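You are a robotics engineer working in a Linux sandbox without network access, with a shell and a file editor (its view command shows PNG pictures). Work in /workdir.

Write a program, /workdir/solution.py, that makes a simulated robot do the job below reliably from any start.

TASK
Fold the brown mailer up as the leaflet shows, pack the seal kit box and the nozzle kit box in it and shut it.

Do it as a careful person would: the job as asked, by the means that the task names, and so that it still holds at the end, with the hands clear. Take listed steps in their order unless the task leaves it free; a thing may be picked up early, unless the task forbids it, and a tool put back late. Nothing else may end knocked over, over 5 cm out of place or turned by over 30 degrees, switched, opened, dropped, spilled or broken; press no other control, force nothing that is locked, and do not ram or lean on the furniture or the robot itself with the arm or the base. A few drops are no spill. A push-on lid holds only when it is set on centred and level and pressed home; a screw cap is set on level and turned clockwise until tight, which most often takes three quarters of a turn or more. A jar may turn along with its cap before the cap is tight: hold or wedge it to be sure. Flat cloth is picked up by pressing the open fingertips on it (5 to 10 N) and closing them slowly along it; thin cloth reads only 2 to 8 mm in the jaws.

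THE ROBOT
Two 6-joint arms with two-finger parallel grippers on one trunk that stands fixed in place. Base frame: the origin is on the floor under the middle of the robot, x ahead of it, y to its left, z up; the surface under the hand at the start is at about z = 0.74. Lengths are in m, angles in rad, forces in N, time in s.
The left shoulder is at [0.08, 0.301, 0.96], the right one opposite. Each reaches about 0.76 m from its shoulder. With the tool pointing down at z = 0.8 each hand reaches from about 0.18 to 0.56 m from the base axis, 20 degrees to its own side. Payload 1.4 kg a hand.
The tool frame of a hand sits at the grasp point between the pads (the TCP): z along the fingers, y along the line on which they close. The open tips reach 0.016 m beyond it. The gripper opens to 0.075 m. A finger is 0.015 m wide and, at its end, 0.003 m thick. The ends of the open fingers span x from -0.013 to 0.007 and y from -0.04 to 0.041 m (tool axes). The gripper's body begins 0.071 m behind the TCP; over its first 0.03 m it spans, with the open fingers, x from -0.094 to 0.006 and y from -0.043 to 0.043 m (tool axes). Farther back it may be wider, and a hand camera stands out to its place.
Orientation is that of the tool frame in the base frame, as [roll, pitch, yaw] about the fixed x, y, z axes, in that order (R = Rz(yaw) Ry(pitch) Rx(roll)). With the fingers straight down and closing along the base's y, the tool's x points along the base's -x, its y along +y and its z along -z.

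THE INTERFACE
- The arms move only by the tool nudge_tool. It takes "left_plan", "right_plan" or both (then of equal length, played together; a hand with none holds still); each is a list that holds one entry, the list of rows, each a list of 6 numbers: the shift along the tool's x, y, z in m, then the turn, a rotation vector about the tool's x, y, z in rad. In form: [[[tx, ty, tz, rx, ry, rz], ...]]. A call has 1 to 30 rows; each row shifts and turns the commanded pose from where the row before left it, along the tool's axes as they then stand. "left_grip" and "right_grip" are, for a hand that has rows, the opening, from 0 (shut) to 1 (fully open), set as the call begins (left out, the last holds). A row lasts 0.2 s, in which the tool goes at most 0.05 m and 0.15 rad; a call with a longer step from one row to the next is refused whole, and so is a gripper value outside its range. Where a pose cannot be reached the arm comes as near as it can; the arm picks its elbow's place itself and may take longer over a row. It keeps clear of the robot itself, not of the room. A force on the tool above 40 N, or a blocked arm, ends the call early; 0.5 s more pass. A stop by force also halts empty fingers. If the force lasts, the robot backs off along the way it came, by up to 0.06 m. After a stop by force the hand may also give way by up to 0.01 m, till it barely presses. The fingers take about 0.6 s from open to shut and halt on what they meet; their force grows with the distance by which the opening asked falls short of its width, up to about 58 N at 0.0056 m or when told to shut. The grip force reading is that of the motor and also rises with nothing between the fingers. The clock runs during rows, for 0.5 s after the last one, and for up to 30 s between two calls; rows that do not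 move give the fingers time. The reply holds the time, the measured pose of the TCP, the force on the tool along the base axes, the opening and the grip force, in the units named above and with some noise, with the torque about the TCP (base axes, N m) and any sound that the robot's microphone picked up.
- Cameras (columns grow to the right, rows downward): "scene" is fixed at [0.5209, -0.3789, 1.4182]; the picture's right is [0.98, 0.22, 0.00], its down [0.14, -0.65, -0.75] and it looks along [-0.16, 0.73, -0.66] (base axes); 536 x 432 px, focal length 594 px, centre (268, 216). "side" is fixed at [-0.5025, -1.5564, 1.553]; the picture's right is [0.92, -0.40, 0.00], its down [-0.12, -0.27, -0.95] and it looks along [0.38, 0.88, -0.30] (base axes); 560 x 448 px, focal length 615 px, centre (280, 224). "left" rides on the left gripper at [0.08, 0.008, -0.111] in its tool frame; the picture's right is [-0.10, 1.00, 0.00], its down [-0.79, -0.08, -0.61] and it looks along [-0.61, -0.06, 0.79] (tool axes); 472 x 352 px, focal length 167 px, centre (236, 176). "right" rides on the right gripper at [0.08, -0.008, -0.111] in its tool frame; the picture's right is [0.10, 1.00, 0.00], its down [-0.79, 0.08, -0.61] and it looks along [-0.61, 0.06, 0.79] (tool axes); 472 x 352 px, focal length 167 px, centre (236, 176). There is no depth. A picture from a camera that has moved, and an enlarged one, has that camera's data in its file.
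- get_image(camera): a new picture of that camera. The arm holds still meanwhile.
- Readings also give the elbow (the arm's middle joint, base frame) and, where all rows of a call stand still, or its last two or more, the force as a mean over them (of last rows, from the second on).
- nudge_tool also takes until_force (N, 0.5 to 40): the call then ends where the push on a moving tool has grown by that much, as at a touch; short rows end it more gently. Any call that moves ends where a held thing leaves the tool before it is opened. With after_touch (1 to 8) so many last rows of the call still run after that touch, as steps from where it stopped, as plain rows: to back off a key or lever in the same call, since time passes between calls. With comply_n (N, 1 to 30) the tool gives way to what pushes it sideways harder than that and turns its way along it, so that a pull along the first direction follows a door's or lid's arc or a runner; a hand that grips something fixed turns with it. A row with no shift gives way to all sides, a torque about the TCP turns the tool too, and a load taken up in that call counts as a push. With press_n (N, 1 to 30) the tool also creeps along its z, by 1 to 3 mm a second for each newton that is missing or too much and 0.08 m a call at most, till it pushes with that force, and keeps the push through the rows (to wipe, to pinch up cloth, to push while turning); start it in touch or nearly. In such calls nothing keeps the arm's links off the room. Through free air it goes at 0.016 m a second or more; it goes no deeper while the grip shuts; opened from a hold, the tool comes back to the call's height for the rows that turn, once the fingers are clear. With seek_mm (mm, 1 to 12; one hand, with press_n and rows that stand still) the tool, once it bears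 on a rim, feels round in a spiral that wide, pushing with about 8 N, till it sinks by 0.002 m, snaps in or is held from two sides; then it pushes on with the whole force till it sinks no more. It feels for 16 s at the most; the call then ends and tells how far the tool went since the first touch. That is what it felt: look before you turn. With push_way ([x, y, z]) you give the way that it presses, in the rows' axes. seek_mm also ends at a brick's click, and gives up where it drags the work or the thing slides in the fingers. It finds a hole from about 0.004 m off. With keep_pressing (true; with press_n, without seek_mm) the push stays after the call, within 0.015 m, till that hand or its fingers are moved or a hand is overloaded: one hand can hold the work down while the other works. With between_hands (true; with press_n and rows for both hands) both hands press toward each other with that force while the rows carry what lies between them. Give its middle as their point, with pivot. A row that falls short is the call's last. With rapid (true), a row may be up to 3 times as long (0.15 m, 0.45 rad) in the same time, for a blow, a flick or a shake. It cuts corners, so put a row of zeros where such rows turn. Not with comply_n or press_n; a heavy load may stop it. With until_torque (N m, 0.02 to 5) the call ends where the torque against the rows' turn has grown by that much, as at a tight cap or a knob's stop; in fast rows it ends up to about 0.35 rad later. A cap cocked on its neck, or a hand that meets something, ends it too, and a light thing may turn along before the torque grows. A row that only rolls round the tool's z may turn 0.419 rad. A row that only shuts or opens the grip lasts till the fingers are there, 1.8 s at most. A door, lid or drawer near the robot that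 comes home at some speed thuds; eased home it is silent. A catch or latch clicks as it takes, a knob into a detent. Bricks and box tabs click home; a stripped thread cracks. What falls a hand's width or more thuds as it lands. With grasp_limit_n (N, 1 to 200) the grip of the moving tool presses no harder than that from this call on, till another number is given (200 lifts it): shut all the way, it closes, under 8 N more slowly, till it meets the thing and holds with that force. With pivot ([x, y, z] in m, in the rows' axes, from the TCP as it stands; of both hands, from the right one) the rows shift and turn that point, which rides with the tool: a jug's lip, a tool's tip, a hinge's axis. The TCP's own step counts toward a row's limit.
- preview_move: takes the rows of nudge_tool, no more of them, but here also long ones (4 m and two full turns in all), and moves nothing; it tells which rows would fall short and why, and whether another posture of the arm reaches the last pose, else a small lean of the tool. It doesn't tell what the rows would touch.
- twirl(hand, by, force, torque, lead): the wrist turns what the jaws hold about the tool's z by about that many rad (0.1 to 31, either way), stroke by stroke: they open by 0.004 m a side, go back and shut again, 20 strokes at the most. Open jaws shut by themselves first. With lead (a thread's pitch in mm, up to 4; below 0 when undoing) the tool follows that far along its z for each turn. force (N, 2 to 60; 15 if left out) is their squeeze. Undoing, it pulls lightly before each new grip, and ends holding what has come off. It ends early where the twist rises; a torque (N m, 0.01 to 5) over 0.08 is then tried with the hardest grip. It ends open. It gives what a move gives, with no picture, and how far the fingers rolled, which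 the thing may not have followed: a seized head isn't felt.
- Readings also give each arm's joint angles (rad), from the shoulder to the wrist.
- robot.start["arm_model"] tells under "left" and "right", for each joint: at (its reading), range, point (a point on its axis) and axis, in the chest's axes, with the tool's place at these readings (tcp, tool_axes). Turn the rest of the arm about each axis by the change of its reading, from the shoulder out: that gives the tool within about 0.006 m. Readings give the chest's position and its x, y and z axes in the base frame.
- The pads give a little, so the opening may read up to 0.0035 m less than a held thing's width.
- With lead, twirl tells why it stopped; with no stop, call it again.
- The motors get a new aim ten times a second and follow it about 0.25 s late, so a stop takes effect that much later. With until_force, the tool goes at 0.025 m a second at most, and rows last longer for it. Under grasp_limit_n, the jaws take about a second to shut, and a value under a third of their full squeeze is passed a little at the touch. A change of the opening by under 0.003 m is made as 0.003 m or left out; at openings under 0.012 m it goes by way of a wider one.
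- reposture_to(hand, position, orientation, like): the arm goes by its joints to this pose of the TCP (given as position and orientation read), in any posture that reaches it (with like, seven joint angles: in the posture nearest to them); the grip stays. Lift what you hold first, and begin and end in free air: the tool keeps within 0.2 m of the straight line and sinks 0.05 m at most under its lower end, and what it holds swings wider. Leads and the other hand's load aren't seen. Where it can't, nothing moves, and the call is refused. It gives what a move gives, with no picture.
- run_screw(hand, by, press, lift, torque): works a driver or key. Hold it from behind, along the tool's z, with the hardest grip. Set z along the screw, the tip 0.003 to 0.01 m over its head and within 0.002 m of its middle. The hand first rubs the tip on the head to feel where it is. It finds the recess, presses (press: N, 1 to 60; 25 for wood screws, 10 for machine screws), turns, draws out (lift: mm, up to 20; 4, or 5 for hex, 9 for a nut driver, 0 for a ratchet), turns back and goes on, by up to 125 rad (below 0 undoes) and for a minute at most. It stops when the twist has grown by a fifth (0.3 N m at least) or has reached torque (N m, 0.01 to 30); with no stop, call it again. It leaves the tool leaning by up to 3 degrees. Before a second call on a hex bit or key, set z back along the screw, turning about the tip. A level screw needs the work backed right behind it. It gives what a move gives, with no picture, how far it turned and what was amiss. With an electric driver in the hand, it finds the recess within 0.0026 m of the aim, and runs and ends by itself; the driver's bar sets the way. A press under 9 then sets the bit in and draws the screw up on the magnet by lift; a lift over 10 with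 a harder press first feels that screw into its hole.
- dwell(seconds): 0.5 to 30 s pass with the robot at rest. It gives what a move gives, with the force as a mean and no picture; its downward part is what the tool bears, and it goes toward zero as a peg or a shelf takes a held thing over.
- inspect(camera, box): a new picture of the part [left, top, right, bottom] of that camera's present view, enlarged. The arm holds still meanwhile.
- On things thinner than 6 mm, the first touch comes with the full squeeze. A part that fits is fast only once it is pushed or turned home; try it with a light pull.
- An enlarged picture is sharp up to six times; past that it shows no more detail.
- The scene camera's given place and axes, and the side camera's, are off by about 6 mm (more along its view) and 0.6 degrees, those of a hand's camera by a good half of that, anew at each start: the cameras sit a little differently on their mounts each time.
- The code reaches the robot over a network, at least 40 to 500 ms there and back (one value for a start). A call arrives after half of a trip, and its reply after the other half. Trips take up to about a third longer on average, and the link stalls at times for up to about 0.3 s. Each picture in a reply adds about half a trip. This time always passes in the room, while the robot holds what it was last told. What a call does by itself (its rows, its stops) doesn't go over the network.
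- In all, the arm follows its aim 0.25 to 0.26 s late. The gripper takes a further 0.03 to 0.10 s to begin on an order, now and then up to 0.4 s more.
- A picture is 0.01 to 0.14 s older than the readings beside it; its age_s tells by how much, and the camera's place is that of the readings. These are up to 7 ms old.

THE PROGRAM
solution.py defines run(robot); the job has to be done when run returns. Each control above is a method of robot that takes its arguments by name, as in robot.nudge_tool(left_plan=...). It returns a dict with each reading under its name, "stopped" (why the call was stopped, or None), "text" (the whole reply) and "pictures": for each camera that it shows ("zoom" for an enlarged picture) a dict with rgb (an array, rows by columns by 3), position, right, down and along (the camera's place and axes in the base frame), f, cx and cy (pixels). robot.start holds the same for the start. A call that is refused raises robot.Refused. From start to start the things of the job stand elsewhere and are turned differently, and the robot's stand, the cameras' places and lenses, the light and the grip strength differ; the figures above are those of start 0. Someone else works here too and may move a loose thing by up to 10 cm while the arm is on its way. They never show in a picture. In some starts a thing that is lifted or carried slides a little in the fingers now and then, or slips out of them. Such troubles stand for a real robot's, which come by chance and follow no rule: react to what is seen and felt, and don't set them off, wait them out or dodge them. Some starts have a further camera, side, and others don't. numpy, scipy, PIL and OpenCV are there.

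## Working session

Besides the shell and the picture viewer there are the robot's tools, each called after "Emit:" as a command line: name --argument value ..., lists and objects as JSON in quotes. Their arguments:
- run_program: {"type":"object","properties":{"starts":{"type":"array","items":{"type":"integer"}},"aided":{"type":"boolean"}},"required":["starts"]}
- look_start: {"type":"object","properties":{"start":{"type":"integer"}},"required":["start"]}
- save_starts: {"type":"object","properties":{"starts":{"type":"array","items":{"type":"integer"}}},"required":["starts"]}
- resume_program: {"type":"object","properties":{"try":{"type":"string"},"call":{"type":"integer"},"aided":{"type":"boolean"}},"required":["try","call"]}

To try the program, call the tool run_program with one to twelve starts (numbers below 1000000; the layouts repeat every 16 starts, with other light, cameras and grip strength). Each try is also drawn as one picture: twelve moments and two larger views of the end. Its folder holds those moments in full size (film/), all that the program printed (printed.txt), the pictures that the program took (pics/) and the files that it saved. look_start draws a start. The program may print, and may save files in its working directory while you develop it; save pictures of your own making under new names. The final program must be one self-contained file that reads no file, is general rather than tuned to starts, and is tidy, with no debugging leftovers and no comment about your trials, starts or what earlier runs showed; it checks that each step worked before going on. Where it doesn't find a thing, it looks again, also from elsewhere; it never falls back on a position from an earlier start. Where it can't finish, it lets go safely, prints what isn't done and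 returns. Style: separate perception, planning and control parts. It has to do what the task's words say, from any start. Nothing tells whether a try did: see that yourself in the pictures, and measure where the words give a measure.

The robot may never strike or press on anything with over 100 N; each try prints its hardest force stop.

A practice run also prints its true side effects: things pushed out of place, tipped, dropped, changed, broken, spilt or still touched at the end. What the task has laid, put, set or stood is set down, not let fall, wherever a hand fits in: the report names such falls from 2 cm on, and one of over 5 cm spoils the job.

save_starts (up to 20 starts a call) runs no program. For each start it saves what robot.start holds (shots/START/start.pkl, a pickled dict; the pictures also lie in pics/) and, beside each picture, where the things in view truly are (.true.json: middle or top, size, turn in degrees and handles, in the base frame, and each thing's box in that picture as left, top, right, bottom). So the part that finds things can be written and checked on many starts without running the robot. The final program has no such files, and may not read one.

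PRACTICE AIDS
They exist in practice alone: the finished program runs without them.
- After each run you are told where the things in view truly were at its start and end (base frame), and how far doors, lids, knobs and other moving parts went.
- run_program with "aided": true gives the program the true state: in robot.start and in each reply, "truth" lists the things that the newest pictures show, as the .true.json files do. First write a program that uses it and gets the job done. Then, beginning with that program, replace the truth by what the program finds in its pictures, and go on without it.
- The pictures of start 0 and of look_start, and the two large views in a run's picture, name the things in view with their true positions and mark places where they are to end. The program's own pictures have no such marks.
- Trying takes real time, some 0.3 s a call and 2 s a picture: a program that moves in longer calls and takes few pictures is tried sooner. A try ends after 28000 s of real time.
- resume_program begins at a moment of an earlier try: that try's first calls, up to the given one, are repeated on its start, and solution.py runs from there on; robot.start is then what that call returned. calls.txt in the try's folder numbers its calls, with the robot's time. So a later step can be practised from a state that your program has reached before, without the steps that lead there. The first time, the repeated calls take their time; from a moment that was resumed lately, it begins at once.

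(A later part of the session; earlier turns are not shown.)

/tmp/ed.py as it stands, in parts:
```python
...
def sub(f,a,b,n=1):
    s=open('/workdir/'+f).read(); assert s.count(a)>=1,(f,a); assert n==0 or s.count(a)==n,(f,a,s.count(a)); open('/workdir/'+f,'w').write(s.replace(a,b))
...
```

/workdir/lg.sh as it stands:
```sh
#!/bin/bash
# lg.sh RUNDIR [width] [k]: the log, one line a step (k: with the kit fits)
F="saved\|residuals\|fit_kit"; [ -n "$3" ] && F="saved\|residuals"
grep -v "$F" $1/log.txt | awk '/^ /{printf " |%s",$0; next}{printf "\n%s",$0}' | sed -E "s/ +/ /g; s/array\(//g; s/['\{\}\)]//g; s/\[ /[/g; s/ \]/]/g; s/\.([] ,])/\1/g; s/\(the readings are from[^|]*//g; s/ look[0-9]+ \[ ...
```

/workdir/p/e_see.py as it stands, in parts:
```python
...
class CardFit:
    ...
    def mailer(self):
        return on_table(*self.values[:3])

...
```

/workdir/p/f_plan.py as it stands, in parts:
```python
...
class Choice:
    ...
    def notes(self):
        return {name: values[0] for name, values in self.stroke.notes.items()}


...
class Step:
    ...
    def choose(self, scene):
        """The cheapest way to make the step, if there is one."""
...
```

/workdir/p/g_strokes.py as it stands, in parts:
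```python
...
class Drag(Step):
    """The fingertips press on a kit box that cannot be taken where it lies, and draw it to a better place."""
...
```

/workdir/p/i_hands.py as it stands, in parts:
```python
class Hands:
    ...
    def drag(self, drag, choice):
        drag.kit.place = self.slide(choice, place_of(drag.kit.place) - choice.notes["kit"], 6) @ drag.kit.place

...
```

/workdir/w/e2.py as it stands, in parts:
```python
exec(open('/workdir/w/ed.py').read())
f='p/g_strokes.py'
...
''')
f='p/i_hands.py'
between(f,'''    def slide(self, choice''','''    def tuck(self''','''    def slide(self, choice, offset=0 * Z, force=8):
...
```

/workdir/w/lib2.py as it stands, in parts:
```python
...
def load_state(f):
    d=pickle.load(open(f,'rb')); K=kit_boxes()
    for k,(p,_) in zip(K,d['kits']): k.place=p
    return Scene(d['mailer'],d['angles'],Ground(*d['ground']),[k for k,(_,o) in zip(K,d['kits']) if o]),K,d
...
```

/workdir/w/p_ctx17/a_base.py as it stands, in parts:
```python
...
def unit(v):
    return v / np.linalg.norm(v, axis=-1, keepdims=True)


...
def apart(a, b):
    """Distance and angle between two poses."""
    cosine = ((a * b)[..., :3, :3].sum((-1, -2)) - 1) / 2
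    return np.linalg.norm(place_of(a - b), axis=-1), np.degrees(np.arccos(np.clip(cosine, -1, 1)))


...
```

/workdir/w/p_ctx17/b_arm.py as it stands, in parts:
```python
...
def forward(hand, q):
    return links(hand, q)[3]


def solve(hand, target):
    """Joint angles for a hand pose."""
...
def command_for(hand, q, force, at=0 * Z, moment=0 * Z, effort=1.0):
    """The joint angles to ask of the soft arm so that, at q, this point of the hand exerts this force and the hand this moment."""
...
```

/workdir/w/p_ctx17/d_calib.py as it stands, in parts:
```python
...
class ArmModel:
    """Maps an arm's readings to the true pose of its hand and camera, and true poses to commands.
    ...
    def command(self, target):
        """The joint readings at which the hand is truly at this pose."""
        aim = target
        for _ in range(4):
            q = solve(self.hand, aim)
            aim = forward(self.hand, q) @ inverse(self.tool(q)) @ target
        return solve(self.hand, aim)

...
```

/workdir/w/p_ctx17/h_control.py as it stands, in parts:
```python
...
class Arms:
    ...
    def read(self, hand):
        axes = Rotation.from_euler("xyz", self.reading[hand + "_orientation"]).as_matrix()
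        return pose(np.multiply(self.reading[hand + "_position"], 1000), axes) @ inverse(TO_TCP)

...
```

Emit:
run_program --starts '[67,69,70,72,77,79]' --aided true

```text
start 67: the program ran to its end; ended at 215 s after 109 calls; force stops 0; side effects: none; picture: runs/092_start67/film.png
truly, at the start (base frame, m): brown mailer middle [0.388, -0.091, 0.741], turned -163.0 degrees; seal kit box middle [0.685, 0.045, 0.75], turned 174.0 degrees; brown mailer inside top [0.389, -0.095, 0.743], turned -163.0 degrees; nozzle kit box middle [0.235, -0.327, 0.75], turned 177.0 degrees; brown mailer right back ear middle [0.31, -0.201, 0.741], turned to 0.0 degrees (shut 90.0, open 0.0); brown mailer right lid wing middle [0.342, -0.277, 0.741], turned to 0.0 degrees (shut 90.0, open 0.0); brown mailer back wall middle [0.413, -0.17, 0.741], turned to -0.0 degrees (shut 90.0, open 0.0); brown mailer lid middle [0.437, -0.248, 0.741], turned to -0.0 degrees (shut 90.0, open 0.0); brown mailer right outer wall middle [0.274, -0.126, 0.741], turned to -0.0 degrees (shut 90.0, open 0.0); brown mailer right wall top middle [0.24, -0.137, 0.741], turned to -0.0 degrees (shut 90.0, open 0.0); brown mailer right inner wall middle [0.208, -0.147, 0.741], turned to -0.0 degrees (shut 90.0, open 0.0); brown mailer tuck flap middle [0.46, -0.322, 0.741], turned to -0.0 degrees (shut 90.0, open 0.0); brown mailer right front ear middle [0.261, -0.045, 0.741], turned to -0.0 degrees (shut 90.0, open 0.0); brown mailer left lid wing middle [0.533, -0.218, 0.741], turned to 0.0 degrees (shut 90.0, open 0.0); brown mailer left back ear middle [0.515, -0.137, 0.741], turned to 0.0 degrees (shut 90.0, open 0.0); brown mailer front wall middle [0.364, -0.012, 0.741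], turned to 0.0 degrees (shut 90.0, open 0.0)
truly, at the end (base frame, m): brown mailer middle [0.357, -0.104, 0.741], turned -162.0 degrees; seal kit box middle [0.614, -0.034, 0.75], turned -176.0 degrees; brown mailer inside top [0.358, -0.108, 0.743], turned -162.0 degrees; nozzle kit box middle [0.235, -0.327, 0.75], turned 177.0 degrees; inlet valve middle [0.231, -0.49, 0.753], turned -85.0 degrees; inlet valve middle [0.189, -0.448, 0.753], turned -110.0 degrees; leaflet middle [0.305, -0.698, 0.873], turned -135.0 degrees; inlet valve middle [0.146, -0.405, 0.753], turned -135.0 degrees; port cap middle [0.105, -0.35, 0.751], turned -135.0 degrees; brown mailer right lid wing middle [0.312, -0.291, 0.742], turned to 0.0 degrees (shut 90.0, open 0.0); brown mailer tuck flap middle [0.431, -0.334, 0.741], turned to 0.0 degrees (shut 90.0, open 0.0); brown mailer left front ear middle [0.435, 0.007, 0.742], turned to 0.0 degrees (shut 90.0, open 0.0); outlet valve middle [0.026, -0.695, 0.753], turned -85.0 degrees; brown mailer right back ear middle [0.28, -0.215, 0.742], turned to 0.0 degrees (shut 90.0, open 0.0); brown mailer lid middle [0.408, -0.261, 0.742], turned to -0.0 degrees (shut 90.0, open 0.0); brown mailer front wall middle [0.332, -0.025, 0.741], turned to -0.0 degrees (shut 90.0, open 0.0)
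truly, parts that move: brown mailer right back ear turns from 90 (shut) to 0 (open) degrees: 0 at the start, 0 to 0 on the way, 0 at the end; brown mailer right lid wing turns from 90 (shut) to 0 (open) degrees: 0 at the start, 0 to 0 on the way, 0 at the end; brown mailer back wall turns from 90 (shut) to 0 (open) degrees: -0 at the start, -0 to -0 on the way, 0 at the end; brown mailer lid turns from 90 (shut) to 0 (open) degrees: -0 at the start, -0 to -0 on the way, -0 at the end; brown mailer right outer wall turns from 90 (shut) to 0 (open) degrees: -0 at the start, -0 to -0 on the way, -0 at the end; brown mailer right wall top turns from 90 (shut) to 0 (open) degrees: -0 at the start, -0 to -0 on the way, -0 at the end; brown mailer right inner wall turns from 90 (shut) to 0 (open) degrees: -0 at the start, -0 to -0 on the way, -0 at the end; brown mailer tuck flap turns from 90 (shut) to 0 (open) degrees: -0 at the start, -0 to -0 on the way, 0 at the end
drawing the seal kit box nearer: the seal kit box has been moved

start 69: the program ran to its end; ended at 161 s after 108 calls; force stops 0; side effects: none; picture: runs/092_start69/film.png
truly, at the start (base frame, m): brown mailer middle [0.436, -0.169, 0.741], turned -129.0 degrees; seal kit box middle [0.695, -0.013, 0.75], turned 29.0 degrees; brown mailer inside top [0.439, -0.172, 0.743], turned -129.0 degrees; nozzle kit box middle [0.397, -0.498, 0.75], turned -132.0 degrees; brown mailer right inner wall middle [0.318, -0.317, 0.741], turned to -0.0 degrees (shut 90.0, open 0.0); brown mailer right wall top middle [0.339, -0.29, 0.741], turned to -0.0 degrees (shut 90.0, open 0.0); brown mailer right outer wall middle [0.361, -0.263, 0.741], turned to -0.0 degrees (shut 90.0, open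 0.0); brown mailer right back ear middle [0.433, -0.304, 0.741], turned to 0.0 degrees (shut 90.0, open 0.0); port cap middle [0.211, -0.456, 0.751], turned -135.0 degrees; brown mailer right front ear middle [0.305, -0.202, 0.741], turned to -0.0 degrees (shut 90.0, open 0.0); inlet valve middle [0.252, -0.511, 0.753], turned -135.0 degrees; brown mailer right lid wing middle [0.502, -0.35, 0.741], turned to 0.0 degrees (shut 90.0, open 0.0); inlet valve middle [0.295, -0.554, 0.753], turned -110.0 degrees; port cap middle [0.168, -0.5, 0.751], turned -135.0 degrees; brown mailer back wall middle [0.501, -0.221, 0.741], turned to -0.0 degrees (shut 90.0, open 0.0); brown mailer front wall middle [0.372, -0.117, 0.741], turned to 0.0 degrees (shut 90.0, open 0.0)
truly, at the end (base frame, m): brown mailer middle [0.43, -0.17, 0.741], turned -126.0 degrees; seal kit box middle [0.631, -0.042, 0.75], turned 31.0 degrees; brown mailer inside top [0.434, -0.172, 0.743], turned -126.0 degrees; nozzle kit box middle [0.397, -0.498, 0.75], turned -132.0 degrees; inlet valve middle [0.295, -0.554, 0.753], turned -110.0 degrees; inlet valve middle [0.337, -0.596, 0.753], turned -85.0 degrees; inlet valve middle [0.252, -0.511, 0.753], turned -135.0 degrees; port cap middle [0.211, -0.456, 0.751], turned -135.0 degrees; port cap middle [0.168, -0.5, 0.751], turned -135.0 degrees; port cap middle [0.124, -0.544, 0.751], turned -135.0 degrees; leaflet middle [0.411, -0.804, 0.873], turned -135.0 degrees; brown mailer left front ear middle [0.429, -0.035, 0.742], turned to -0.0 degrees (shut 90.0, open 0.0); brown mailer left inner wall middle [0.542, -0.018, 0.741], turned to 0.0 degrees (shut 90.0, open 0.0); port cap middle [0.08, -0.588, 0.751], turned -135.0 degrees; brown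 mailer left wall top middle [0.522, -0.045, 0.741], turned to 0.0 degrees (shut 90.0, open 0.0); brown mailer right inner wall middle [0.318, -0.322, 0.742], turned to -0.0 degrees (shut 90.0, open 0.0)
truly, parts that move: brown mailer right inner wall turns from 90 (shut) to 0 (open) degrees: -0 at the start, -0 to -0 on the way, -0 at the end; brown mailer right wall top turns from 90 (shut) to 0 (open) degrees: -0 at the start, -0 to -0 on the way, -0 at the end; brown mailer right outer wall turns from 90 (shut) to 0 (open) degrees: -0 at the start, -0 to -0 on the way, -0 at the end; brown mailer right back ear turns from 90 (shut) to 0 (open) degrees: 0 at the start, 0 to 0 on the way, 0 at the end; brown mailer right front ear turns from 90 (shut) to 0 (open) degrees: -0 at the start, -0 to -0 on the way, -0 at the end; brown mailer right lid wing turns from 90 (shut) to 0 (open) degrees: 0 at the start, 0 to 0 on the way, 0 at the end; brown mailer back wall turns from 90 (shut) to 0 (open) degrees: -0 at the start, -0 to -0 on the way, 0 at the end; brown mailer front wall turns from 90 (shut) to 0 (open) degrees: 0 at the start, 0 to 0 on the way, 0 at the end
drawing the seal kit box nearer: a move ended early: stopped in row 11 (left hand): the arm was blocked (hand on something outside); the commanded pose is now the measured one

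start 70: the program ran to its end; ended at 280 s after 143 calls; force stops 0; side effects: none; picture: runs/092_start70/film.png
truly, at the start (base frame, m): brown mailer middle [0.46, -0.192, 0.741], turned -107.0 degrees; seal kit box middle [0.728, -0.091, 0.75], turned 170.0 degrees; brown mailer inside top [0.464, -0.193, 0.743], turned -107.0 degrees; nozzle kit box middle [0.366, -0.459, 0.75], turned 64.0 degrees; brown mailer right inner wall middle [0.406, -0.373, 0.741], turned to -0.0 degrees (shut 90.0, open 0.0); inlet valve middle [0.252, -0.511, 0.753], turned -135.0 degrees; inlet valve middle [0.295, -0.554, 0.753], turned -110.0 degrees; port cap middle [0.211, -0.456, 0.751], turned -135.0 degrees; brown mailer right wall top middle [0.415, -0.341, 0.741], turned to -0.0 degrees (shut 90.0, open 0.0); inlet valve middle [0.337, -0.596, 0.753], turned -85.0 degrees; brown mailer right outer wall middle [0.425, -0.307, 0.741], turned to -0.0 degrees (shut 90.0, open 0.0); brown mailer right front ear middle [0.351, -0.272, 0.741], turned to -0.0 degrees (shut 90.0, open 0.0); brown mailer right back ear middle [0.507, -0.319, 0.741], turned to 0.0 degrees (shut 90.0, open 0.0); brown mailer right lid wing middle [0.589, -0.335, 0.741], turned to 0.0 degrees (shut 90.0, open 0.0); brown mailer front wall middle [0.381, -0.169, 0.741], turned to 0.0 degrees (shut 90.0, open 0.0); port cap middle [0.08, -0.588, 0.751], turned -135.0 degrees
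truly, at the end (base frame, m): brown mailer middle [0.452, -0.203, 0.741], turned -111.0 degrees; seal kit box middle [0.656, -0.116, 0.75], turned 170.0 degrees; brown mailer inside top [0.456, -0.204, 0.743], turned -111.0 degrees; nozzle kit box middle [0.365, -0.46, 0.75], turned 65.0 degrees; inlet valve middle [0.337, -0.596, 0.753], turned -85.0 degrees; inlet valve middle [0.295, -0.554, 0.753], turned -110.0 degrees; brown mailer right inner wall middle [0.384, -0.379, 0.742], turned to -0.0 degrees (shut 90.0, open 0.0); brown mailer right wall top middle [0.396, -0.347, 0.742], turned to -0.0 degrees (shut 90.0, open 0.0); brown mailer right back ear middle [0.489, -0.333, 0.742], turned to 0.0 degrees (shut 90.0, open 0.0); brown mailer left inner wall middle [0.52, -0.027, 0.742], turned to -0.0 degrees (shut 90.0, open 0.0); brown mailer right lid wing middle [0.569, -0.356, 0.742], turned to 0.0 degrees (shut 90.0, open 0.0); inlet valve middle [0.252, -0.511, 0.753], turned -135.0 degrees; brown mailer right outer wall middle [0.409, -0.315, 0.742], turned to 0.0 degrees (shut 90.0, open 0.0); leaflet middle [0.411, -0.804, 0.873], turned -135.0 degrees; brown mailer left wall top middle [0.508, -0.059, 0.742], turned to -0.0 degrees (shut 90.0, open 0.0); brown mailer left front ear middle [0.415, -0.073, 0.742], turned to 0.0 degrees (shut 90.0, open 0.0)
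truly, parts that move: brown mailer right inner wall turns from 90 (shut) to 0 (open) degrees: -0 at the start, -0 to -0 on the way, -0 at the end; brown mailer right wall top turns from 90 (shut) to 0 (open) degrees: -0 at the start, -0 to -0 on the way, -0 at the end; brown mailer right outer wall turns from 90 (shut) to 0 (open) degrees: -0 at the start, -0 to -0 on the way, 0 at the end; brown mailer right front ear turns from 90 (shut) to 0 (open) degrees: -0 at the start, -0 to -0 on the way, -0 at the end; brown mailer right back ear turns from 90 (shut) to 0 (open) degrees: 0 at the start, 0 to 0 on the way, 0 at the end; brown mailer right lid wing turns from 90 (shut) to 0 (open) degrees: 0 at the start, 0 to 0 on the way, 0 at the end; brown mailer front wall turns from 90 (shut) to 0 (open) degrees: 0 at the start, 0 to 0 on the way, 0 at the end; brown mailer left front ear turns from 90 (shut) to 0 (open) degrees: -0 at the start, -0 to -0 on the way, 0 at the end
drawing the seal kit box nearer: a move ended early: stopped in row 11 (right hand): the arm was blocked (hand on something outside); the commanded pose is now the measured one

start 72: the program ran to its end; ended at 228 s after 104 calls; force stops 0; side effects: none; picture: runs/092_start72/film.png
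truly, at the start (base frame, m): brown mailer middle [0.412, -0.061, 0.741], turned -128.0 degrees; seal kit box middle [0.732, 0.028, 0.75], turned -110.0 degrees; brown mailer inside top [0.415, -0.063, 0.743], turned -128.0 degrees; nozzle kit box middle [0.356, -0.317, 0.75], turned -75.0 degrees; brown mailer right wall top middle [0.316, -0.182, 0.741], turned to -0.0 degrees (shut 90.0, open 0.0); brown mailer right inner wall middle [0.295, -0.209, 0.741], turned to -0.0 degrees (shut 90.0, open 0.0); brown mailer right outer wall middle [0.338, -0.155, 0.741], turned to -0.0 degrees (shut 90.0, open 0.0); brown mailer right back ear middle [0.409, -0.196, 0.741], turned to 0.0 degrees (shut 90.0, open 0.0); brown mailer right front ear middle [0.281, -0.095, 0.741], turned to -0.0 degrees (shut 90.0, open 0.0); brown mailer right lid wing middle [0.479, -0.241, 0.741], turned to 0.0 degrees (shut 90.0, open 0.0); port cap middle [0.176, -0.279, 0.751], turned -135.0 degrees; inlet valve middle [0.217, -0.334, 0.753], turned -135.0 degrees; inlet valve middle [0.26, -0.377, 0.753], turned -110.0 degrees; brown mailer back wall middle [0.477, -0.112, 0.741], turned to -0.0 degrees (shut 90.0, open 0.0); inlet valve middle [0.302, -0.419, 0.753], turned -85.0 degrees; brown mailer front wall middle [0.347, -0.01, 0.741], turned to 0.0 degrees (shut 90.0, open 0.0)
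truly, at the end (base frame, m): brown mailer middle [0.412, -0.061, 0.741], turned -128.0 degrees; seal kit box middle [0.683, -0.018, 0.75], turned -108.0 degrees; brown mailer inside top [0.415, -0.063, 0.743], turned -128.0 degrees; nozzle kit box middle [0.356, -0.317, 0.75], turned -75.0 degrees; inlet valve middle [0.302, -0.419, 0.753], turned -85.0 degrees; inlet valve middle [0.26, -0.377, 0.753], turned -110.0 degrees; leaflet middle [0.375, -0.627, 0.873], turned -135.0 degrees; inlet valve middle [0.217, -0.334, 0.753], turned -135.0 degrees; brown mailer right lid wing middle [0.479, -0.241, 0.741], turned to 0.0 degrees (shut 90.0, open 0.0); brown mailer right back ear middle [0.409, -0.196, 0.741], turned to 0.0 degrees (shut 90.0, open 0.0); brown mailer right inner wall middle [0.295, -0.209, 0.741], turned to -0.0 degrees (shut 90.0, open 0.0); brown mailer left front ear middle [0.415, 0.074, 0.741], turned to -0.0 degrees (shut 90.0, open 0.0); brown mailer right wall top middle [0.316, -0.182, 0.741], turned to -0.0 degrees (shut 90.0, open 0.0); port cap middle [0.176, -0.279, 0.751], turned -135.0 degrees; brown mailer right outer wall middle [0.338, -0.155, 0.741], turned to -0.0 degrees (shut 90.0, open 0.0); brown mailer left inner wall middle [0.529, 0.087, 0.741], turned to -0.0 degrees (shut 90.0, open 0.0)
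truly, parts that move: brown mailer right wall top turns from 90 (shut) to 0 (open) degrees: -0 at the start, -0 to -0 on the way, -0 at the end; brown mailer right inner wall turns from 90 (shut) to 0 (open) degrees: -0 at the start, -0 to -0 on the way, -0 at the end; brown mailer right outer wall turns from 90 (shut) to 0 (open) degrees: -0 at the start, -0 to -0 on the way, -0 at the end; brown mailer right back ear turns from 90 (shut) to 0 (open) degrees: 0 at the start, 0 to 0 on the way, 0 at the end; brown mailer right front ear turns from 90 (shut) to 0 (open) degrees: -0 at the start, -0 to -0 on the way, -0 at the end; brown mailer right lid wing turns from 90 (shut) to 0 (open) degrees: 0 at the start, 0 to 0 on the way, 0 at the end; brown mailer back wall turns from 90 (shut) to 0 (open) degrees: -0 at the start, -0 to -0 on the way, -0 at the end; brown mailer front wall turns from 90 (shut) to 0 (open) degrees: 0 at the start, 0 to 0 on the way, 0 at the end
drawing the seal kit box nearer: a move ended early: stopped in row 11 (left hand): the arm was blocked (hand on something outside); the commanded pose is now the measured one

start 77: the program ran to its end; ended at 197 s after 114 calls; force stops 0; side effects: none; picture: runs/092_start77/film.png
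truly, at the start (base frame, m): brown mailer middle [0.456, -0.078, 0.741], turned -127.0 degrees; seal kit box middle [0.73, -0.025, 0.75], turned -105.0 degrees; brown mailer inside top [0.459, -0.08, 0.743], turned -127.0 degrees; nozzle kit box middle [0.389, -0.31, 0.75], turned 76.0 degrees; brown mailer right inner wall middle [0.343, -0.229, 0.741], turned to -0.0 degrees (shut 90.0, open 0.0); brown mailer right wall top middle [0.364, -0.202, 0.741], turned to -0.0 degrees (shut 90.0, open 0.0); brown mailer right outer wall middle [0.384, -0.174, 0.741], turned to -0.0 degrees (shut 90.0, open 0.0); brown mailer right front ear middle [0.327, -0.115, 0.741], turned to -0.0 degrees (shut 90.0, open 0.0); port cap middle [0.211, -0.315, 0.751], turned -135.0 degrees; brown mailer right back ear middle [0.457, -0.213, 0.741], turned to 0.0 degrees (shut 90.0, open 0.0); inlet valve middle [0.252, -0.37, 0.753], turned -135.0 degrees; inlet valve middle [0.295, -0.412, 0.753], turned -110.0 degrees; port cap middle [0.168, -0.359, 0.751], turned -135.0 degrees; brown mailer right lid wing middle [0.528, -0.256, 0.741], turned to 0.0 degrees (shut 90.0, open 0.0); brown mailer front wall middle [0.39, -0.028, 0.741], turned to 0.0 degrees (shut 90.0, open 0.0); inlet valve middle [0.337, -0.455, 0.753], turned -85.0 degrees
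truly, at the end (base frame, m): brown mailer middle [0.421, -0.098, 0.741], turned -135.0 degrees; seal kit box middle [0.608, -0.072, 0.75], turned -102.0 degrees; brown mailer inside top [0.424, -0.101, 0.743], turned -135.0 degrees; nozzle kit box middle [0.389, -0.31, 0.75], turned 76.0 degrees; inlet valve middle [0.337, -0.455, 0.753], turned -85.0 degrees; inlet valve middle [0.295, -0.412, 0.753], turned -110.0 degrees; inlet valve middle [0.252, -0.37, 0.753], turned -135.0 degrees; leaflet middle [0.411, -0.662, 0.873], turned -135.0 degrees; brown mailer right lid wing middle [0.466, -0.285, 0.742], turned to 0.0 degrees (shut 90.0, open 0.0); port cap middle [0.211, -0.315, 0.751], turned -135.0 degrees; port cap middle [0.168, -0.359, 0.751], turned -135.0 degrees; brown mailer right back ear middle [0.402, -0.232, 0.742], turned to 0.0 degrees (shut 90.0, open 0.0); brown mailer right inner wall middle [0.287, -0.231, 0.742], turned to -0.0 degrees (shut 90.0, open 0.0); brown mailer left front ear middle [0.44, 0.035, 0.742], turned to 0.0 degrees (shut 90.0, open 0.0); brown mailer right wall top middle [0.311, -0.207, 0.742], turned to -0.0 degrees (shut 90.0, open 0.0); brown mailer left inner wall middle [0.555, 0.035, 0.742], turned to -0.0 degrees (shut 90.0, open 0.0)
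truly, parts that move: brown mailer right inner wall turns from 90 (shut) to 0 (open) degrees: -0 at the start, -0 to -0 on the way, -0 at the end; brown mailer right wall top turns from 90 (shut) to 0 (open) degrees: -0 at the start, -0 to -0 on the way, -0 at the end; brown mailer right outer wall turns from 90 (shut) to 0 (open) degrees: -0 at the start, -0 to -0 on the way, -0 at the end; brown mailer right front ear turns from 90 (shut) to 0 (open) degrees: -0 at the start, -0 to -0 on the way, -0 at the end; brown mailer right back ear turns from 90 (shut) to 0 (open) degrees: 0 at the start, 0 to 0 on the way, 0 at the end; brown mailer right lid wing turns from 90 (shut) to 0 (open) degrees: 0 at the start, 0 to 0 on the way, 0 at the end; brown mailer front wall turns from 90 (shut) to 0 (open) degrees: 0 at the start, 0 to 0 on the way, 0 at the end; brown mailer left front ear turns from 90 (shut) to 0 (open) degrees: -0 at the start, -0 to -0 on the way, 0 at the end

start 79: the program ran to its end; ended at 202 s after 102 calls; force stops 0; side effects: none; picture: runs/092_start79/film.png
truly, at the start (base frame, m): brown mailer middle [0.471, -0.102, 0.741], turned -106.0 degrees; seal kit box middle [0.745, 0.119, 0.75], turned 130.0 degrees; brown mailer inside top [0.475, -0.103, 0.743], turned -106.0 degrees; nozzle kit box middle [0.462, -0.394, 0.75], turned 1.0 degrees; brown mailer right front ear middle [0.364, -0.184, 0.741], turned to -0.0 degrees (shut 90.0, open 0.0); brown mailer right wall top middle [0.429, -0.251, 0.741], turned to -0.0 degrees (shut 90.0, open 0.0); brown mailer right inner wall middle [0.42, -0.284, 0.741], turned to -0.0 degrees (shut 90.0, open 0.0); port cap middle [0.247, -0.35, 0.751], turned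 -135.0 degrees; brown mailer right outer wall middle [0.439, -0.218, 0.741], turned to -0.0 degrees (shut 90.0, open 0.0); inlet valve middle [0.288, -0.405, 0.753], turned -135.0 degrees; brown mailer front wall middle [0.392, -0.08, 0.741], turned to 0.0 degrees (shut 90.0, open 0.0); port cap middle [0.203, -0.394, 0.751], turned -135.0 degrees; brown mailer right back ear middle [0.521, -0.228, 0.741], turned to 0.0 degrees (shut 90.0, open 0.0); inlet valve middle [0.33, -0.448, 0.753], turned -110.0 degrees; port cap middle [0.159, -0.438, 0.751], turned -135.0 degrees; inlet valve middle [0.373, -0.49, 0.753], turned -85.0 degrees
truly, at the end (base frame, m): brown mailer middle [0.471, -0.102, 0.741], turned -106.0 degrees; seal kit box middle [0.681, 0.083, 0.75], turned 131.0 degrees; brown mailer inside top [0.475, -0.103, 0.743], turned -106.0 degrees; nozzle kit box middle [0.462, -0.394, 0.75], turned 1.0 degrees; inlet valve middle [0.373, -0.49, 0.753], turned -85.0 degrees; inlet valve middle [0.33, -0.448, 0.753], turned -110.0 degrees; inlet valve middle [0.288, -0.405, 0.753], turned -135.0 degrees; brown mailer right inner wall middle [0.42, -0.284, 0.741], turned to -0.0 degrees (shut 90.0, open 0.0); brown mailer right wall top middle [0.429, -0.251, 0.741], turned to -0.0 degrees (shut 90.0, open 0.0); port cap middle [0.247, -0.35, 0.751], turned -135.0 degrees; leaflet middle [0.446, -0.698, 0.873], turned -135.0 degrees; brown mailer right outer wall middle [0.439, -0.218, 0.741], turned to -0.0 degrees (shut 90.0, open 0.0); brown mailer right back ear middle [0.521, -0.228, 0.741], turned to 0.0 degrees (shut 90.0, open 0.0); port cap middle [0.203, -0.394, 0.751], turned -135.0 degrees; brown mailer right lid wing middle [0.602, -0.243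, 0.741], turned to 0.0 degrees (shut 90.0, open 0.0); brown mailer left inner wall middle [0.523, 0.079, 0.741], turned to -0.0 degrees (shut 90.0, open 0.0)
truly, parts that move: brown mailer right front ear turns from 90 (shut) to 0 (open) degrees: -0 at the start, -0 to -0 on the way, -0 at the end; brown mailer right wall top turns from 90 (shut) to 0 (open) degrees: -0 at the start, -0 to -0 on the way, -0 at the end; brown mailer right inner wall turns from 90 (shut) to 0 (open) degrees: -0 at the start, -0 to -0 on the way, -0 at the end; brown mailer right outer wall turns from 90 (shut) to 0 (open) degrees: -0 at the start, -0 to -0 on the way, -0 at the end; brown mailer front wall turns from 90 (shut) to 0 (open) degrees: 0 at the start, 0 to 0 on the way, 0 at the end; brown mailer right back ear turns from 90 (shut) to 0 (open) degrees: 0 at the start, 0 to 0 on the way, 0 at the end; brown mailer right lid wing turns from 90 (shut) to 0 (open) degrees: 0 at the start, 0 to 0 on the way, 0 at the end; brown mailer left front ear turns from 90 (shut) to 0 (open) degrees: -0 at the start, -0 to -0 on the way, -0 at the end
drawing the seal kit box nearer: a move ended early: stopped in row 10 (left hand): the arm was blocked (hand on something outside); the commanded pose is now the measured one
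```

```bash
cd /workdir; for s in 67 69 70 72 77 79; do echo == $s; sed -n '/saved 00/,$p' runs/092_start$s/log.txt | grep -v "fit_kit\|look\|saved\|took" | cut -c1-150; done
```

```text
== 67
lean 30.0 [ 0.2 -0.5 -0.9] 0.14
STEP drawing the seal kit box nearer left 3.0 at=[-6.   2.3  0. ] out=[0. 0. 0.] kit=[674.5  38.2 740. ]
TROUBLE the seal kit box has been moved
   [75] trouble err [-1.5  1.3  4.5] tip in box [  1.9 -45.8  51.9] box [ 667.1  -10.4 -177.1] 0.75
lean 60.0 [-0.2 -0.8 -0.5] 0.24
STEP drawing the seal kit box nearer right 3.3 at=[6.  2.3 0. ] out=[1.  0.1 0. ] kit=[666.1 -12.6 740. ]
   [92] pressed err [-0.2  0.2 -0.6] tip in box [-48.2 -11.5  15.7] box [ 667.1  -10.4 -177.1] 0.75
   [94] dragged err [ 0.6  1.1 -0.3] tip in box [-47.7 -11.8  16. ] box [ 647.1  -19.4 -177.1] 0.75
   [96] dragged err [ 0.6  1.1 -0.5] tip in box [-46.5 -10.6  15.8] box [ 627.   -28.3 -176.1] 0.75
   [98] dragged err [ 1.2  1.3 -0.5] tip in box [-47.9 -10.2  15.8] box [ 605.   -37.3 -176.1] 0.75
== 69
lean 60.0 [ 0.  -0.9 -0.5] 0.14
STEP drawing the seal kit box nearer left 4.6 at=[-0.   2.3  0. ] out=[0.9 0.5 0. ] kit=[698.6 -14.6 740. ]
   ! 74 stopped in row 11 (left hand): the arm was blocked (hand on something outside); the commanded pose is now the measured one
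TROUBLE a move ended early: stopped in row 11 (left hand): the arm was blocked (hand on something outside); the commanded pose is now the measured one
   [75] trouble err [0. 0. 0.] tip in box [57.5  0.7 23.2] box [698.7 -11.9  30.3] 0.75
   settled left 8.28 1.23
lean 60.0 [-0.2 -0.8 -0.5] 0.14
STEP drawing the seal kit box nearer left 4.7 at=[6.  2.3 0. ] out=[0.9 0.5 0. ] kit=[695.4 -14.2 740. ]
   [92] pressed err [-3.8 -0.  -1.7] tip in box [52.2  4.9 14.5] box [694.7 -11.9  31.3] 0.75
   [94] dragged err [-3.3 -0.2 -0.4] tip in box [50.1  4.4 15.8] box [675.8 -21.   31.3] 0.75
   [96] dragged err [-3.  -0.4 -0.8] tip in box [50.7  4.6 15.5] box [654.8 -32.1  31.3] 0.75
   [98] dragged err [-2.5  0.8 -0.6] tip in box [50.3  4.7 15.7] box [634.9 -41.2  31.3] 0.75
== 70
lean 60.0 [-0.  -0.9 -0.5] 0.26
STEP drawing the seal kit box nearer right 3.8 at=[0.  2.3 0. ] out=[0.2 1.  0. ] kit=[ 732.2 -109.5  740. ]
   ! 111 stopped in row 11 (right hand): the arm was blocked (hand on something outside); the commanded pose is now the measured one
TROUBLE a move ended early: stopped in row 11 (right hand): the arm was blocked (hand on something outside); the commanded pose is now the measured on
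   [112] trouble err [0. 0. 0.] tip in box [-14.3 -34.2  28. ] box [ 733.  -109.1  168.7] 0.75
   settled right 10.6 1.66
lean 60.0 [-0.   0.9 -0.5] 0.15
STEP drawing the seal kit box nearer right 3.8 at=[ 0.  -2.3  0. ] out=[ 1.  -0.2  0. ] kit=[ 724.3 -113.4  740. ]
   [127] pressed err [-3.6  0.8 -0.1] tip in box [-51.4  -1.9  14.9] box [ 724.9 -113.   169.7] 0.75
   [129] dragged err [0.3 2.  1.1] tip in box [-53.1  -0.2  16.1] box [ 705.7 -118.5  169.7] 0.75
   [131] dragged err [-1.1  4.6  1.3] tip in box [-53.1  -0.7  16.3] box [ 682.6 -125.   169.7] 0.75
   [133] dragged err [-1.6  4.8 -0. ] tip in box [-52.5   0.5  14.9] box [ 661.4 -131.5  168.7] 0.75
== 72
lean 70.0 [-0.2 -0.9 -0.3] 0.16
STEP drawing the seal kit box nearer left 5.7 at=[6.  2.3 0. ] out=[0.3 0.9 0. ] kit=[740.1  33.7 740. ]
   ! 75 stopped in row 11 (left hand): the arm was blocked (hand on something outside); the commanded pose is now the measured one
TROUBLE a move ended early: stopped in row 11 (left hand): the arm was blocked (hand on something outside); the commanded pose is now the measured one
   [76] trouble err [0. 0. 0.] tip in box [-54.7  11.3  29.7] box [ 741.5   34.  -109.8] 0.75
   settled left 11.11 1.73
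lean 70.0 [-0.2 -0.9 -0.3] 0.17
STEP drawing the seal kit box nearer left 7.2 at=[6.  2.3 0. ] out=[0.3 0.9 0. ] kit=[739.6  33.9 740. ]
   [90] pressed err [-2.7  0.2  0.4] tip in box [-53.7   5.6  19. ] box [ 740.5   34.  -108.8] 0.75
   [92] dragged err [-0.  -0.   1.3] tip in box [-50.4   5.   19.9] box [ 727.5   20.9 -108.8] 0.75
   [94] dragged err [-0.2 -0.3  1.2] tip in box [-51.7   5.1  19.8] box [ 709.6    3.9 -108.8] 0.75
   [96] dragged err [-0.1 -0.3  0.4] tip in box [-51.8   5.7  19.1] box [ 692.6  -12.2 -107.8] 0.75
== 77
lean 60.0 [-0.   0.9 -0.5] 0.12
STEP drawing the seal kit box nearer right 4.9 at=[ 0.  -2.3  0. ] out=[ 1.  -0.2  0. ] kit=[728.4 -20.4 740. ]
   [76] pressed err [-2.4 -0.6 -1.3] tip in box [19.6 34.8 13.7] box [ 728.7  -20.1 -104.8] 0.75
   [78] dragged err [ 0.4  0.2 -0.7] tip in box [19.2 34.2 14.3] box [ 709.7  -27.1 -104.8] 0.75
   [80] dragged err [0.8 0.2 0.1] tip in box [19.7 33.6 15.1] box [ 688.8  -34.2 -104.8] 0.75
   [82] dragged err [ 0.3 -0.1 -0.5] tip in box [19.6 34.5 14.5] box [ 665.8  -41.3 -105.8] 0.75
lean 30.0 [ 0.2  0.5 -0.9] 0.14
STEP drawing the seal kit box nearer right 1.8 at=[-6.  -2.3  0. ] out=[0. 0. 0.] kit=[664.7 -42.1 740. ]
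   [96] pressed err [-4.  -1.8 -3.3] tip in box [-2.4 -3.2 19.1] box [ 664.8  -41.3 -105.8] 0.75
   [98] dragged err [-1.9  0.3 -3.5] tip in box [-1.  -3.5 18.8] box [ 646.8  -48.3 -104.8] 0.75
   [100] dragged err [-0.9  1.3 -3.6] tip in box [ 0.5 -4.1 18.7] box [ 627.8  -56.4 -102.8] 0.75
   [102] dragged err [-1.3  1.4 -3.8] tip in box [-0.2 -4.5 18.5] box [ 606.9  -67.5 -102.8] 0.75
== 79
lean 60.0 [ 0.  -0.9 -0.5] 0.16
STEP drawing the seal kit box nearer left 4.2 at=[-0.   2.3  0. ] out=[0.8 0.6 0. ] kit=[741.7  90.5 740. ]
   ! 72 stopped in row 10 (left hand): the arm was blocked (hand on something outside); the commanded pose is now the measured one
TROUBLE a move ended early: stopped in row 10 (left hand): the arm was blocked (hand on something outside); the commanded pose is now the measured one
   [73] trouble err [0. 0. 0.] tip in box [-10.1 -36.6  25.4] box [742.7  91.  127.9] 0.75
   settled left 12.08 1.86
lean 60.0 [-0.4 -0.8 -0.5] 0.16
STEP drawing the seal kit box nearer left 4.2 at=[6.  2.3 0. ] out=[0.8 0.6 0. ] kit=[732.5  90.9 740. ]
   [88] pressed err [-2.3 -3.2  0.6] tip in box [ -7.3 -32.4  17.9] box [733.7  92.3 128.9] 0.75
   [90] dragged err [ 1.7 -2.6  1.4] tip in box [ -8.8 -29.1  18.7] box [719.4  83.8 128.9] 0.75
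   [92] dragged err [ 1.5 -3.   1.8] tip in box [ -8.5 -29.8  19.2] box [698.9  70.5 128.9] 0.75
   [94] dragged err [ 0.5 -2.9  1.8] tip in box [ -8.2 -29.6  19.1] box [678.5  58.3 128.9] 0.75
```

```bash
cd /workdir; grep -n "JOINT_LOW\s*=\|JOINT_HIGH\s*=\|JOINT_STIFFNESS\s*=\|MOST_LEAD\s*=\|JOINT_LOW, JOINT_HIGH =" p/*.py; sed -n 1,40p p/b_arm.py | tail -30; grep -n "^7[2-5]\b\|^9[0-2]\b" runs/092_start69/calls.txt | cut -c1-300; cat > w/dg2.py <<'E'
exec(open('/workdir/w/lib2.py').read())
def log(*a): pass
_b=blocks
def blocks(*things): return _b(*[p for p in things if np.ptp(p[:,2])>5])
_s=Drag.shifts
Drag.shifts=lambda self,scene:[(unit(s)*min(np.linalg.norm(s),70),c) for s,c in _s(self,scene)]
for s in (69,70,72,77,79):
    sc,K,d=load_state(f'runs/092_start{s}/00.st'); c=Drag(K[0],angles=sc.angles).choose(sc); T=sc.mailer@c.stroke.tools[0,1]; h=c.hand
    m=ArmModel(h,None); m.__dict__.update(d['models'][h]); q=m.command(T); u=command_for(h,q,-6*Z,c.notes['at'])
    print(s,h,q,u-q,np.round(apart(forward(h,q),forward(h,u))),solve(h,forward(h,u))-u)
E
python3 w/dg2.py
```

```text
p/b_arm.py:11:JOINT_LOW = vec(-2.583, -1.535, .035, -1.535, .035, -2.059)
p/b_arm.py:12:JOINT_HIGH = vec(3.019, 2.059, 3.054, 1.535, 3.106, 2.059)
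p/b_arm.py:13:JOINT_STIFFNESS = vec(80, 80, 80, 10, 10, 10) * 1000      # N mm / rad
p/b_arm.py:14:MOST_LEAD = (90, 17)        # a command farther ahead of the hand than this counts as a blocked arm
JOINT_LOW = vec(-2.583, -1.535, .035, -1.535, .035, -2.059)
JOINT_HIGH = vec(3.019, 2.059, 3.054, 1.535, 3.106, 2.059)
JOINT_STIFFNESS = vec(80, 80, 80, 10, 10, 10) * 1000      # N mm / rad
MOST_LEAD = (90, 17)        # a command farther ahead of the hand than this counts as a blocked arm
FULL_OPENING = 75.0
TIP_HALF_WIDTH, TIP_THICKNESS = 6.0, 2.3


def links(hand, q, stretch=(0, 0)):
    """Poses of the upper arm, the forearm, the wrist and the hand at joint angles q."""
    s, q = MIRROR[hand], np.moveaxis(q, -1, 0)
    upper = pose(SHOULDER[hand]) @ rotation(Z, s * q[0]) @ pose(20 * X) @ rotation(Y, q[1])
    fore = upper @ pose((UPPER_ARM + stretch[0]) * Z) @ rotation(Y, q[2] - np.pi / 2)
    wrist = fore @ pose(FOREARM + stretch[1] * X) @ rotation(Y, q[3] - np.pi / 2) @ pose(-WRIST_DROP * Z)
    tool = wrist @ rotation(X, -s * (q[4] - np.pi / 2)) @ rotation(Z, -s * q[5]) @ TOOL_DOWN @ pose(-TIP_TO_WRIST)
    return upper, fore, wrist, tool


def forward(hand, q):
    return links(hand, q)[3]


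def solve(hand, target):
    """Joint angles for a hand pose."""
    s = MIRROR[hand]
    w = np.moveaxis(apply(target, TIP_TO_WRIST) - SHOULDER[hand], -1, 0)
    swing = np.arctan2(w[1], w[0])
    m = np.moveaxis(rotation(Z, -swing) @ target @ TOOL_DOWN, (-2, -1), (0, 1))
    lean, pitch, roll = -np.arcsin(np.clip(m[1, 2], -1, 1)), np.arctan2(m[0, 2], m[2, 2]), np.arctan2(m[1, 0], m[1, 1])
    out, up = np.hypot(w[0], w[1]) - 20 + WRIST_DROP * np.sin(pitch), w[2] + WRIST_DROP * np.cos(pitch)
72:72 127.4 s inspect
73:73 127.5 s inspect
74:74 131.0 s nudge_tool
75:75 131.1 s inspect
90:90 146.1 s inspect
91:91 148.9 s nudge_tool
92:92 148.9 s inspect
69 left [ 0.43  1.5   0.69 -0.03  1.95  1.78] [ 0.    0.05  0.03  0.13 -0.01 -0.02] [90. 13.] [ 0. -0.  0. -0.  0.  0.]
70 right [ 0.34  1.38  0.94 -0.21  1.37 -1.62] [ 0.    0.05  0.03  0.13 -0.    0.02] [90. 13.] [ 0.  0. -0.  0. -0.  0.]
72 left [ 0.38  1.53  0.73 -0.23  2.12  1.62] [ 0.    0.05  0.03  0.13 -0.01 -0.03] [90. 13.] [-0.  0. -0.  0.  0.  0.]
77 right [ 0.36  1.49  0.71 -0.08  1.88  1.82] [ 0.    0.05  0.03  0.13 -0.   -0.02] [90. 13.] [ 0. -0.  0. -0.  0.  0.]
79 left [ 0.26  1.48  0.75 -0.09  1.89  1.75] [ 0.    0.05  0.03  0.13 -0.01 -0.02] [90. 13.] [ 0.  0. -0.  0.  0.  0.]
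```

```bash
cd /workdir; python3 - <<'E'
exec(open('/workdir/w/ed.py').read())
sub('p/i_hands.py','choice.notes["kit"], 6) @','choice.notes["kit"], 4 if choice.notes["out"].any() else 6) @')
E
echo == 68; ./lg.sh runs/091_start68 420 | tail -n 12; echo == 69; ./lg.sh runs/091_start69 520 | grep -A30 "bending\|hoist\|back wall" | head -20; echo == 73;  ./lg.sh runs/091_start73 700 | grep -A30 "rolling in the right" | cut -c1-700 | head -8
```

```text
== 68
STEP creasing the back wall left 1.3 spot=[60 104] follow=0.2 | [264] held L err[-1.3 2.1 -1.9] w0.0 R err[4.5 -7.6 -6.1] w0.0 dM=[0.2 -0.1 0.2] front=86 back=146 lbe=-22 rbe=-22 | @275 ag=0.95/842 dM=[0.3 -0.4 0.1] back=86 tuck=5 lfe=-9 lbe=-9 rbe=-7 rw=2 | places 1691 42 tried 9 rough 17.85 best 29.75 rolling in the left side wall
MOVE [303.7 264.9 -48.5] [360 200 -100]
STEP moving the mailer left 0.2 x=50.0 flip=-1.0 pitch=0.0 | [286] part L err[-0.6 3 0.7] w2.5 | [287] part L err[0.2 2.8 0.4] w2.5 | @297 ag=0.96/853 dM=[-0.5 2 -0] tuck=2 lfe=-11 lw=-0 rbe=-10 rw=0 
STEP folding the left back ear left 1.5 spot=[-122 70] follow=0.2 | [311] held L err[-0.8 4.2 2.6] w0.0 R err[5.9 -1.8 -4.5] w0.0 | @321 ag=0.98/845 dM=[-0.8 -1.9 0.9] back=74 lbe=89 ri=-1 
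STEP folding the right back ear right 2.7 spot=[122 70] follow=0.4 | [334] held L err[-4.2 -0.6 -1.8] w0.0 R err[-3.2 4.9 9.1] w0.0 | @344 ag=0.97/820 dM=[0.1 -0.1 -0] back=66 rbe=88 
STEP folding the right front ear right 0.9 spot=[122 -70] follow=0.0 | [357] held L err[-4.6 -1.7 -1.5] w0.0 R err[-6.3 -13.9 4.7] w0.0 | @367 ag=0.97/780 dM=[-11.4 17.5 13.1] back=69 rfe=117 
STEP folding the left front ear left 1.0 spot=[-122 -63] follow=0.0 | [383] held L err[1.2 -9.3 -0.2] w0.0 R err[6.7 -4.2 -5.4] w0.0 | @393 ag=0.96/899 dM=[0.2 -0.1 -0] front=78 lfe=94 
STEP raising the left side wall left 0.1 x=-28.0 flip=1.0 pitch=0.0 | [404] part L err[-1.2 1 0.1] w2.5 | [405] part L err[-0.6 0.1 1.6] w2.5 | @413 ag=0.96/820 dM=[0.8 3.3 -0.5] front=87 lo=24 
STEP raising the right side wall left 0.8 x=-28.0 flip=-1.0 pitch=-30.0 | [423] part L err[0.5 0.8 2.3] w2.5 | [424] part L err[9.9 2.2 22.4] w2.5 | @433 ag=0.67/538 dM=[34.7 6 1.8] back=74 lid=3 lw=-2 lo=20 rbe=89 rw=-2 ro=6 | @436 ag=0.66/535 dM=[0.2 -0 -0] | @441 ag=0.69/557 dM=[0.4 0.2 -0.1] back=72 lid=4 tuck=4 lfe=93 lw=4 rfe=-2 rbe=83 rw=1 ri=6 ri+6 | @446 ag=0.68/582 dM=[1.1 -0 -0.1] back=70 tuck=7 lfe=90 lbe
ABORT the mailer is not in sight
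took 1067.87

== 69
STEP raising the back wall right 1.2 x=0.0 flip=1.0 pitch=-15.0 lean=0.0 | [194] farthest L err[-4.1 -3.4 -5.2] w0.0 R err[-1.1 -2.5 1.9] w2.0 | @207 ag=0.92/841 dM=[1.1 -0.9 -0.6] back=82 lid=6 tuck=2 rbe=-1 
STEP creasing the front wall right 0.4 spot=[60 -104] follow=0.0 | [224] held L err[-3.7 -3.5 -5.5] w0.0 R err[-0.5 1.9 -2.2] w0.0 dM=[0.7 0.5 0.3] front=147 lfe=-26 rfe=-26 | @235 ag=0.92/648 dM=[0.2 0.3 0.1] front=35 lfe=-8 lfe+4
STEP creasing the front wall left 1.2 spot=[-60 -104] follow=0.2 | [250] held L err[-4.8 -15.4 -28.5] w0.0 R err[2.6 3.4 -3.3] w0.0 dM=[1 0.4 0.4] front=72 lfe=-12 rfe=-12 rt=1 | @260 ag=0.92/678 dM=[-0.6 -1.7 0.4] front=37 | places 111 93 tried 1 rough 3.14 best 3.78 creasing the front wall
MOVE [343.7 -141.9 -138.1] [343.7 -141.9 -138.1]
STEP creasing the front wall left 1.2 spot=[-60 -104] follow=0.2 | [275] held L err[-5.9 -18.7 -28.8] w0.0 R err[4 1.9 -3.3] w0.0 dM=[1.1 0.5 0.3] front=70 lfe=-12 lt=1 rfe=-12 ro=-0 rt=1 | @285 ag=0.90/664 dM=[-0.6 -1.9 0.4] 
STEP creasing the front wall left 1.5 spot=[-60 -104] follow=0.2 | [300] held L err[-4 -17.9 -28.9] w0.0 R err[3.1 3.5 -3.3] w0.0 dM=[1.1 0.4 0.3] front=70 lfe=-12 lo=0 lt=1 rfe=-12 ro=-0 rt=1 | @310 ag=0.90/668 dM=[-0.7 -2.1 0.5] front=41 
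STEP creasing the front wall left 1.1 spot=[-60 -104] follow=0.0 | [325] held L err[-0.3 -37 -27.9] w0.0 R err[4.3 3.5 -3] w0.0 dM=[1 0.6 0.4] front=47 lfe=-12 lt=1 rfe=-12 ro=-0 rt=1 | @335 ag=0.89/664 dM=[-0.7 -2.5 0.6] front=43 lfe=-7 lfe+5 | places 114 94 tried 1 rough 3.07 best 4.03 creasing the front wall
MOVE [340.8 -135.8 -136.7] [340.8 -135.8 -136.7]
STEP creasing the front wall left 1.3 spot=[-60 -104] follow=0.0 | ! 347 stopped in row 4 (left hand: the force on the tool passed its limit at 40 N 
TROUBLE a move ended early: stopped in row 4 (left hand: the force on the tool passed its limit at 40 N | [348] trouble L err[0 0 0] w0.0 R err[0 0 0] w0.0 dM=[0.6 -1.1 0.9] tilt=2 front=55 lfe=-12 lo=0 lt=1 rfe=-12 ro=-0 rt=1 | settled left 9.93 2.18 | settled right 5.21 1.9 | @357 ag=0.87/706 dM=[1.5 -6.2 2.6] front=50 back=76 lfe=-3 lfe+9 | @360 ag=0.86/707 dM=[-0 -0.1 -0] lfe+10
STEP creasing the front wall left 1.8 spot=[25 -104] follow=0.0 | check 0.85 421 [0.1 0.1 0] | [375] held L err[-2.6 4.5 -0.2] w0.0 R err[4.9 5 -3.4] w0.0 dM=[1 0.9 0.3] front=147 lid=5 lfe=-24 lbe=-1 lo=0 rfe=-24 ro=-0 rt=1 ri=-0 | @385 ag=0.86/690 dM=[-0.2 0 -0] lfe+11 | @388 ag=0.87/696 dM=[-0 -0 -0] lfe+11
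STEP creasing the front wall left 1.7 spot=[-60 -104] follow=0.2 | check 0.84 422 [0.1 -0 -0] | [403] held L err[-2 -14.4 -28.4] w0.0 R err[3.4 5 -3] w0.0 dM=[1 0.8 0.3] front=79 lfe=-12 lbe=-1 lo=0 lt=1 rfe=-12 ro=-0 rt=1 | @413 ag=0.89/737 dM=[-0.6 -2.8 0.7] front=52 lfe=1 lfe+13 | places 2007 1390 tried 1 rough 3.31 best 4.03 creasing the front wall
MOVE [334 -129.7 -133.4] [334 -129.7 -133.4]
STEP creasing the front wall left 1.1 spot=[-60 -104] follow=0.0 | [428] held L err[-9 -21.6 -28.6] w0.0 R err[4.2 4.4 -3.2] w0.0 dM=[1.1 1 0.3] front=55 lfe=-17 lbe=-1 lo=0 lt=1 rfe=-12 ro=-0 rt=1 ri=-0 | @438 ag=0.92/758 dM=[-2.2 -5 0.9] front=61 lfe=-4 rfe=-4 lfe+9
ABORT creasing the front wall did not work
took 1063.29

== 73
STEP creasing the back wall right 1.3 spot=[60 104] follow=0.2 | [241] held L err[-3.5 -2.4 -4.4] w0.0 R err[1.4 1.3 -2.3] w0.0 dM=[-0.1 -1.3 0] back=146 lbe=-23 rbe=-23 | @251 ag=0.96/900 dM=[0.1 -0.3 -0.1] back=87 lbe=-8 rbe=-10 | places 2108 109 tried 14 rough 12.9 best 18.53 rolling in the right side wall
MOVE [324.2 -13.7 -120.1] [380 -80 -90]
STEP moving the mailer right 0.1 x=-28.0 flip=1.0 pitch=0.0 | [263] part R err[-0.2 -6.1 3.2] w2.9 | [264] part R err[-3.7 -1.6 2.7] w2.9 | @273 ag=0.94/879 dM=[-2.2 1.5 0.3] back=84 lbe=-10 
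STEP folding the left back ear left 1.5 spot=[-122 63] follow=0.2 | [286] held L err[0.3 7.4 8.5] w0.0 R err[0.9 -3.2 -2] w0.0 | @296 ag=0.74/661 dM=[-0.4 0.1 0] back=71 lid=13 tuck=5 lbe=90 lw=-5 rw=4 | @299 ag=0.92/875 dM=[0.1 0 0] lid=4 tuck=0 lw=1 rw=0 
STEP folding the right back ear right 1.7 spot=[122 70] follow=0.2 | [311] held L err[-6.3 -2.3 -3.9] w0.0 R err[-1.3 5.8 3.4] w0.0 | @321 ag=0.92/843 dM=[0.5 -0.8 -0.5] rbe=95 
STEP folding the right front ear right 0.8 spot=[122 -63] follow=0.0 | [334] held L err[-8.7 -1.3 -4.1] w0.0 R err[1.1 -16.9 -0.5] w0.0 | @344 ag=0.95/939 dM=[-9.3 20.8 14.4] rfe=4 
STEP folding the right front ear right 0.8 spot=[122 -63] follow=0.0 | [357] held L err[-6.5 -1.5 -3.8] w0.0 R err[-0.7 -10.1 -2.7] w0.0 | @367 ag=0.95/837 dM=[0.3 0.1 0.1] front=80 rfe=97 
STEP folding the left front ear left 0.7 spot=[-122 -63] follow=0.0 | [379] held L err[0.2 -5.3 2.8] w0.0 R err[0.2 -2.8 -1.8] w0.0 | @390 ag=0.96/832 dM=[0.1 0.1 0] front=78 lfe=90 
```

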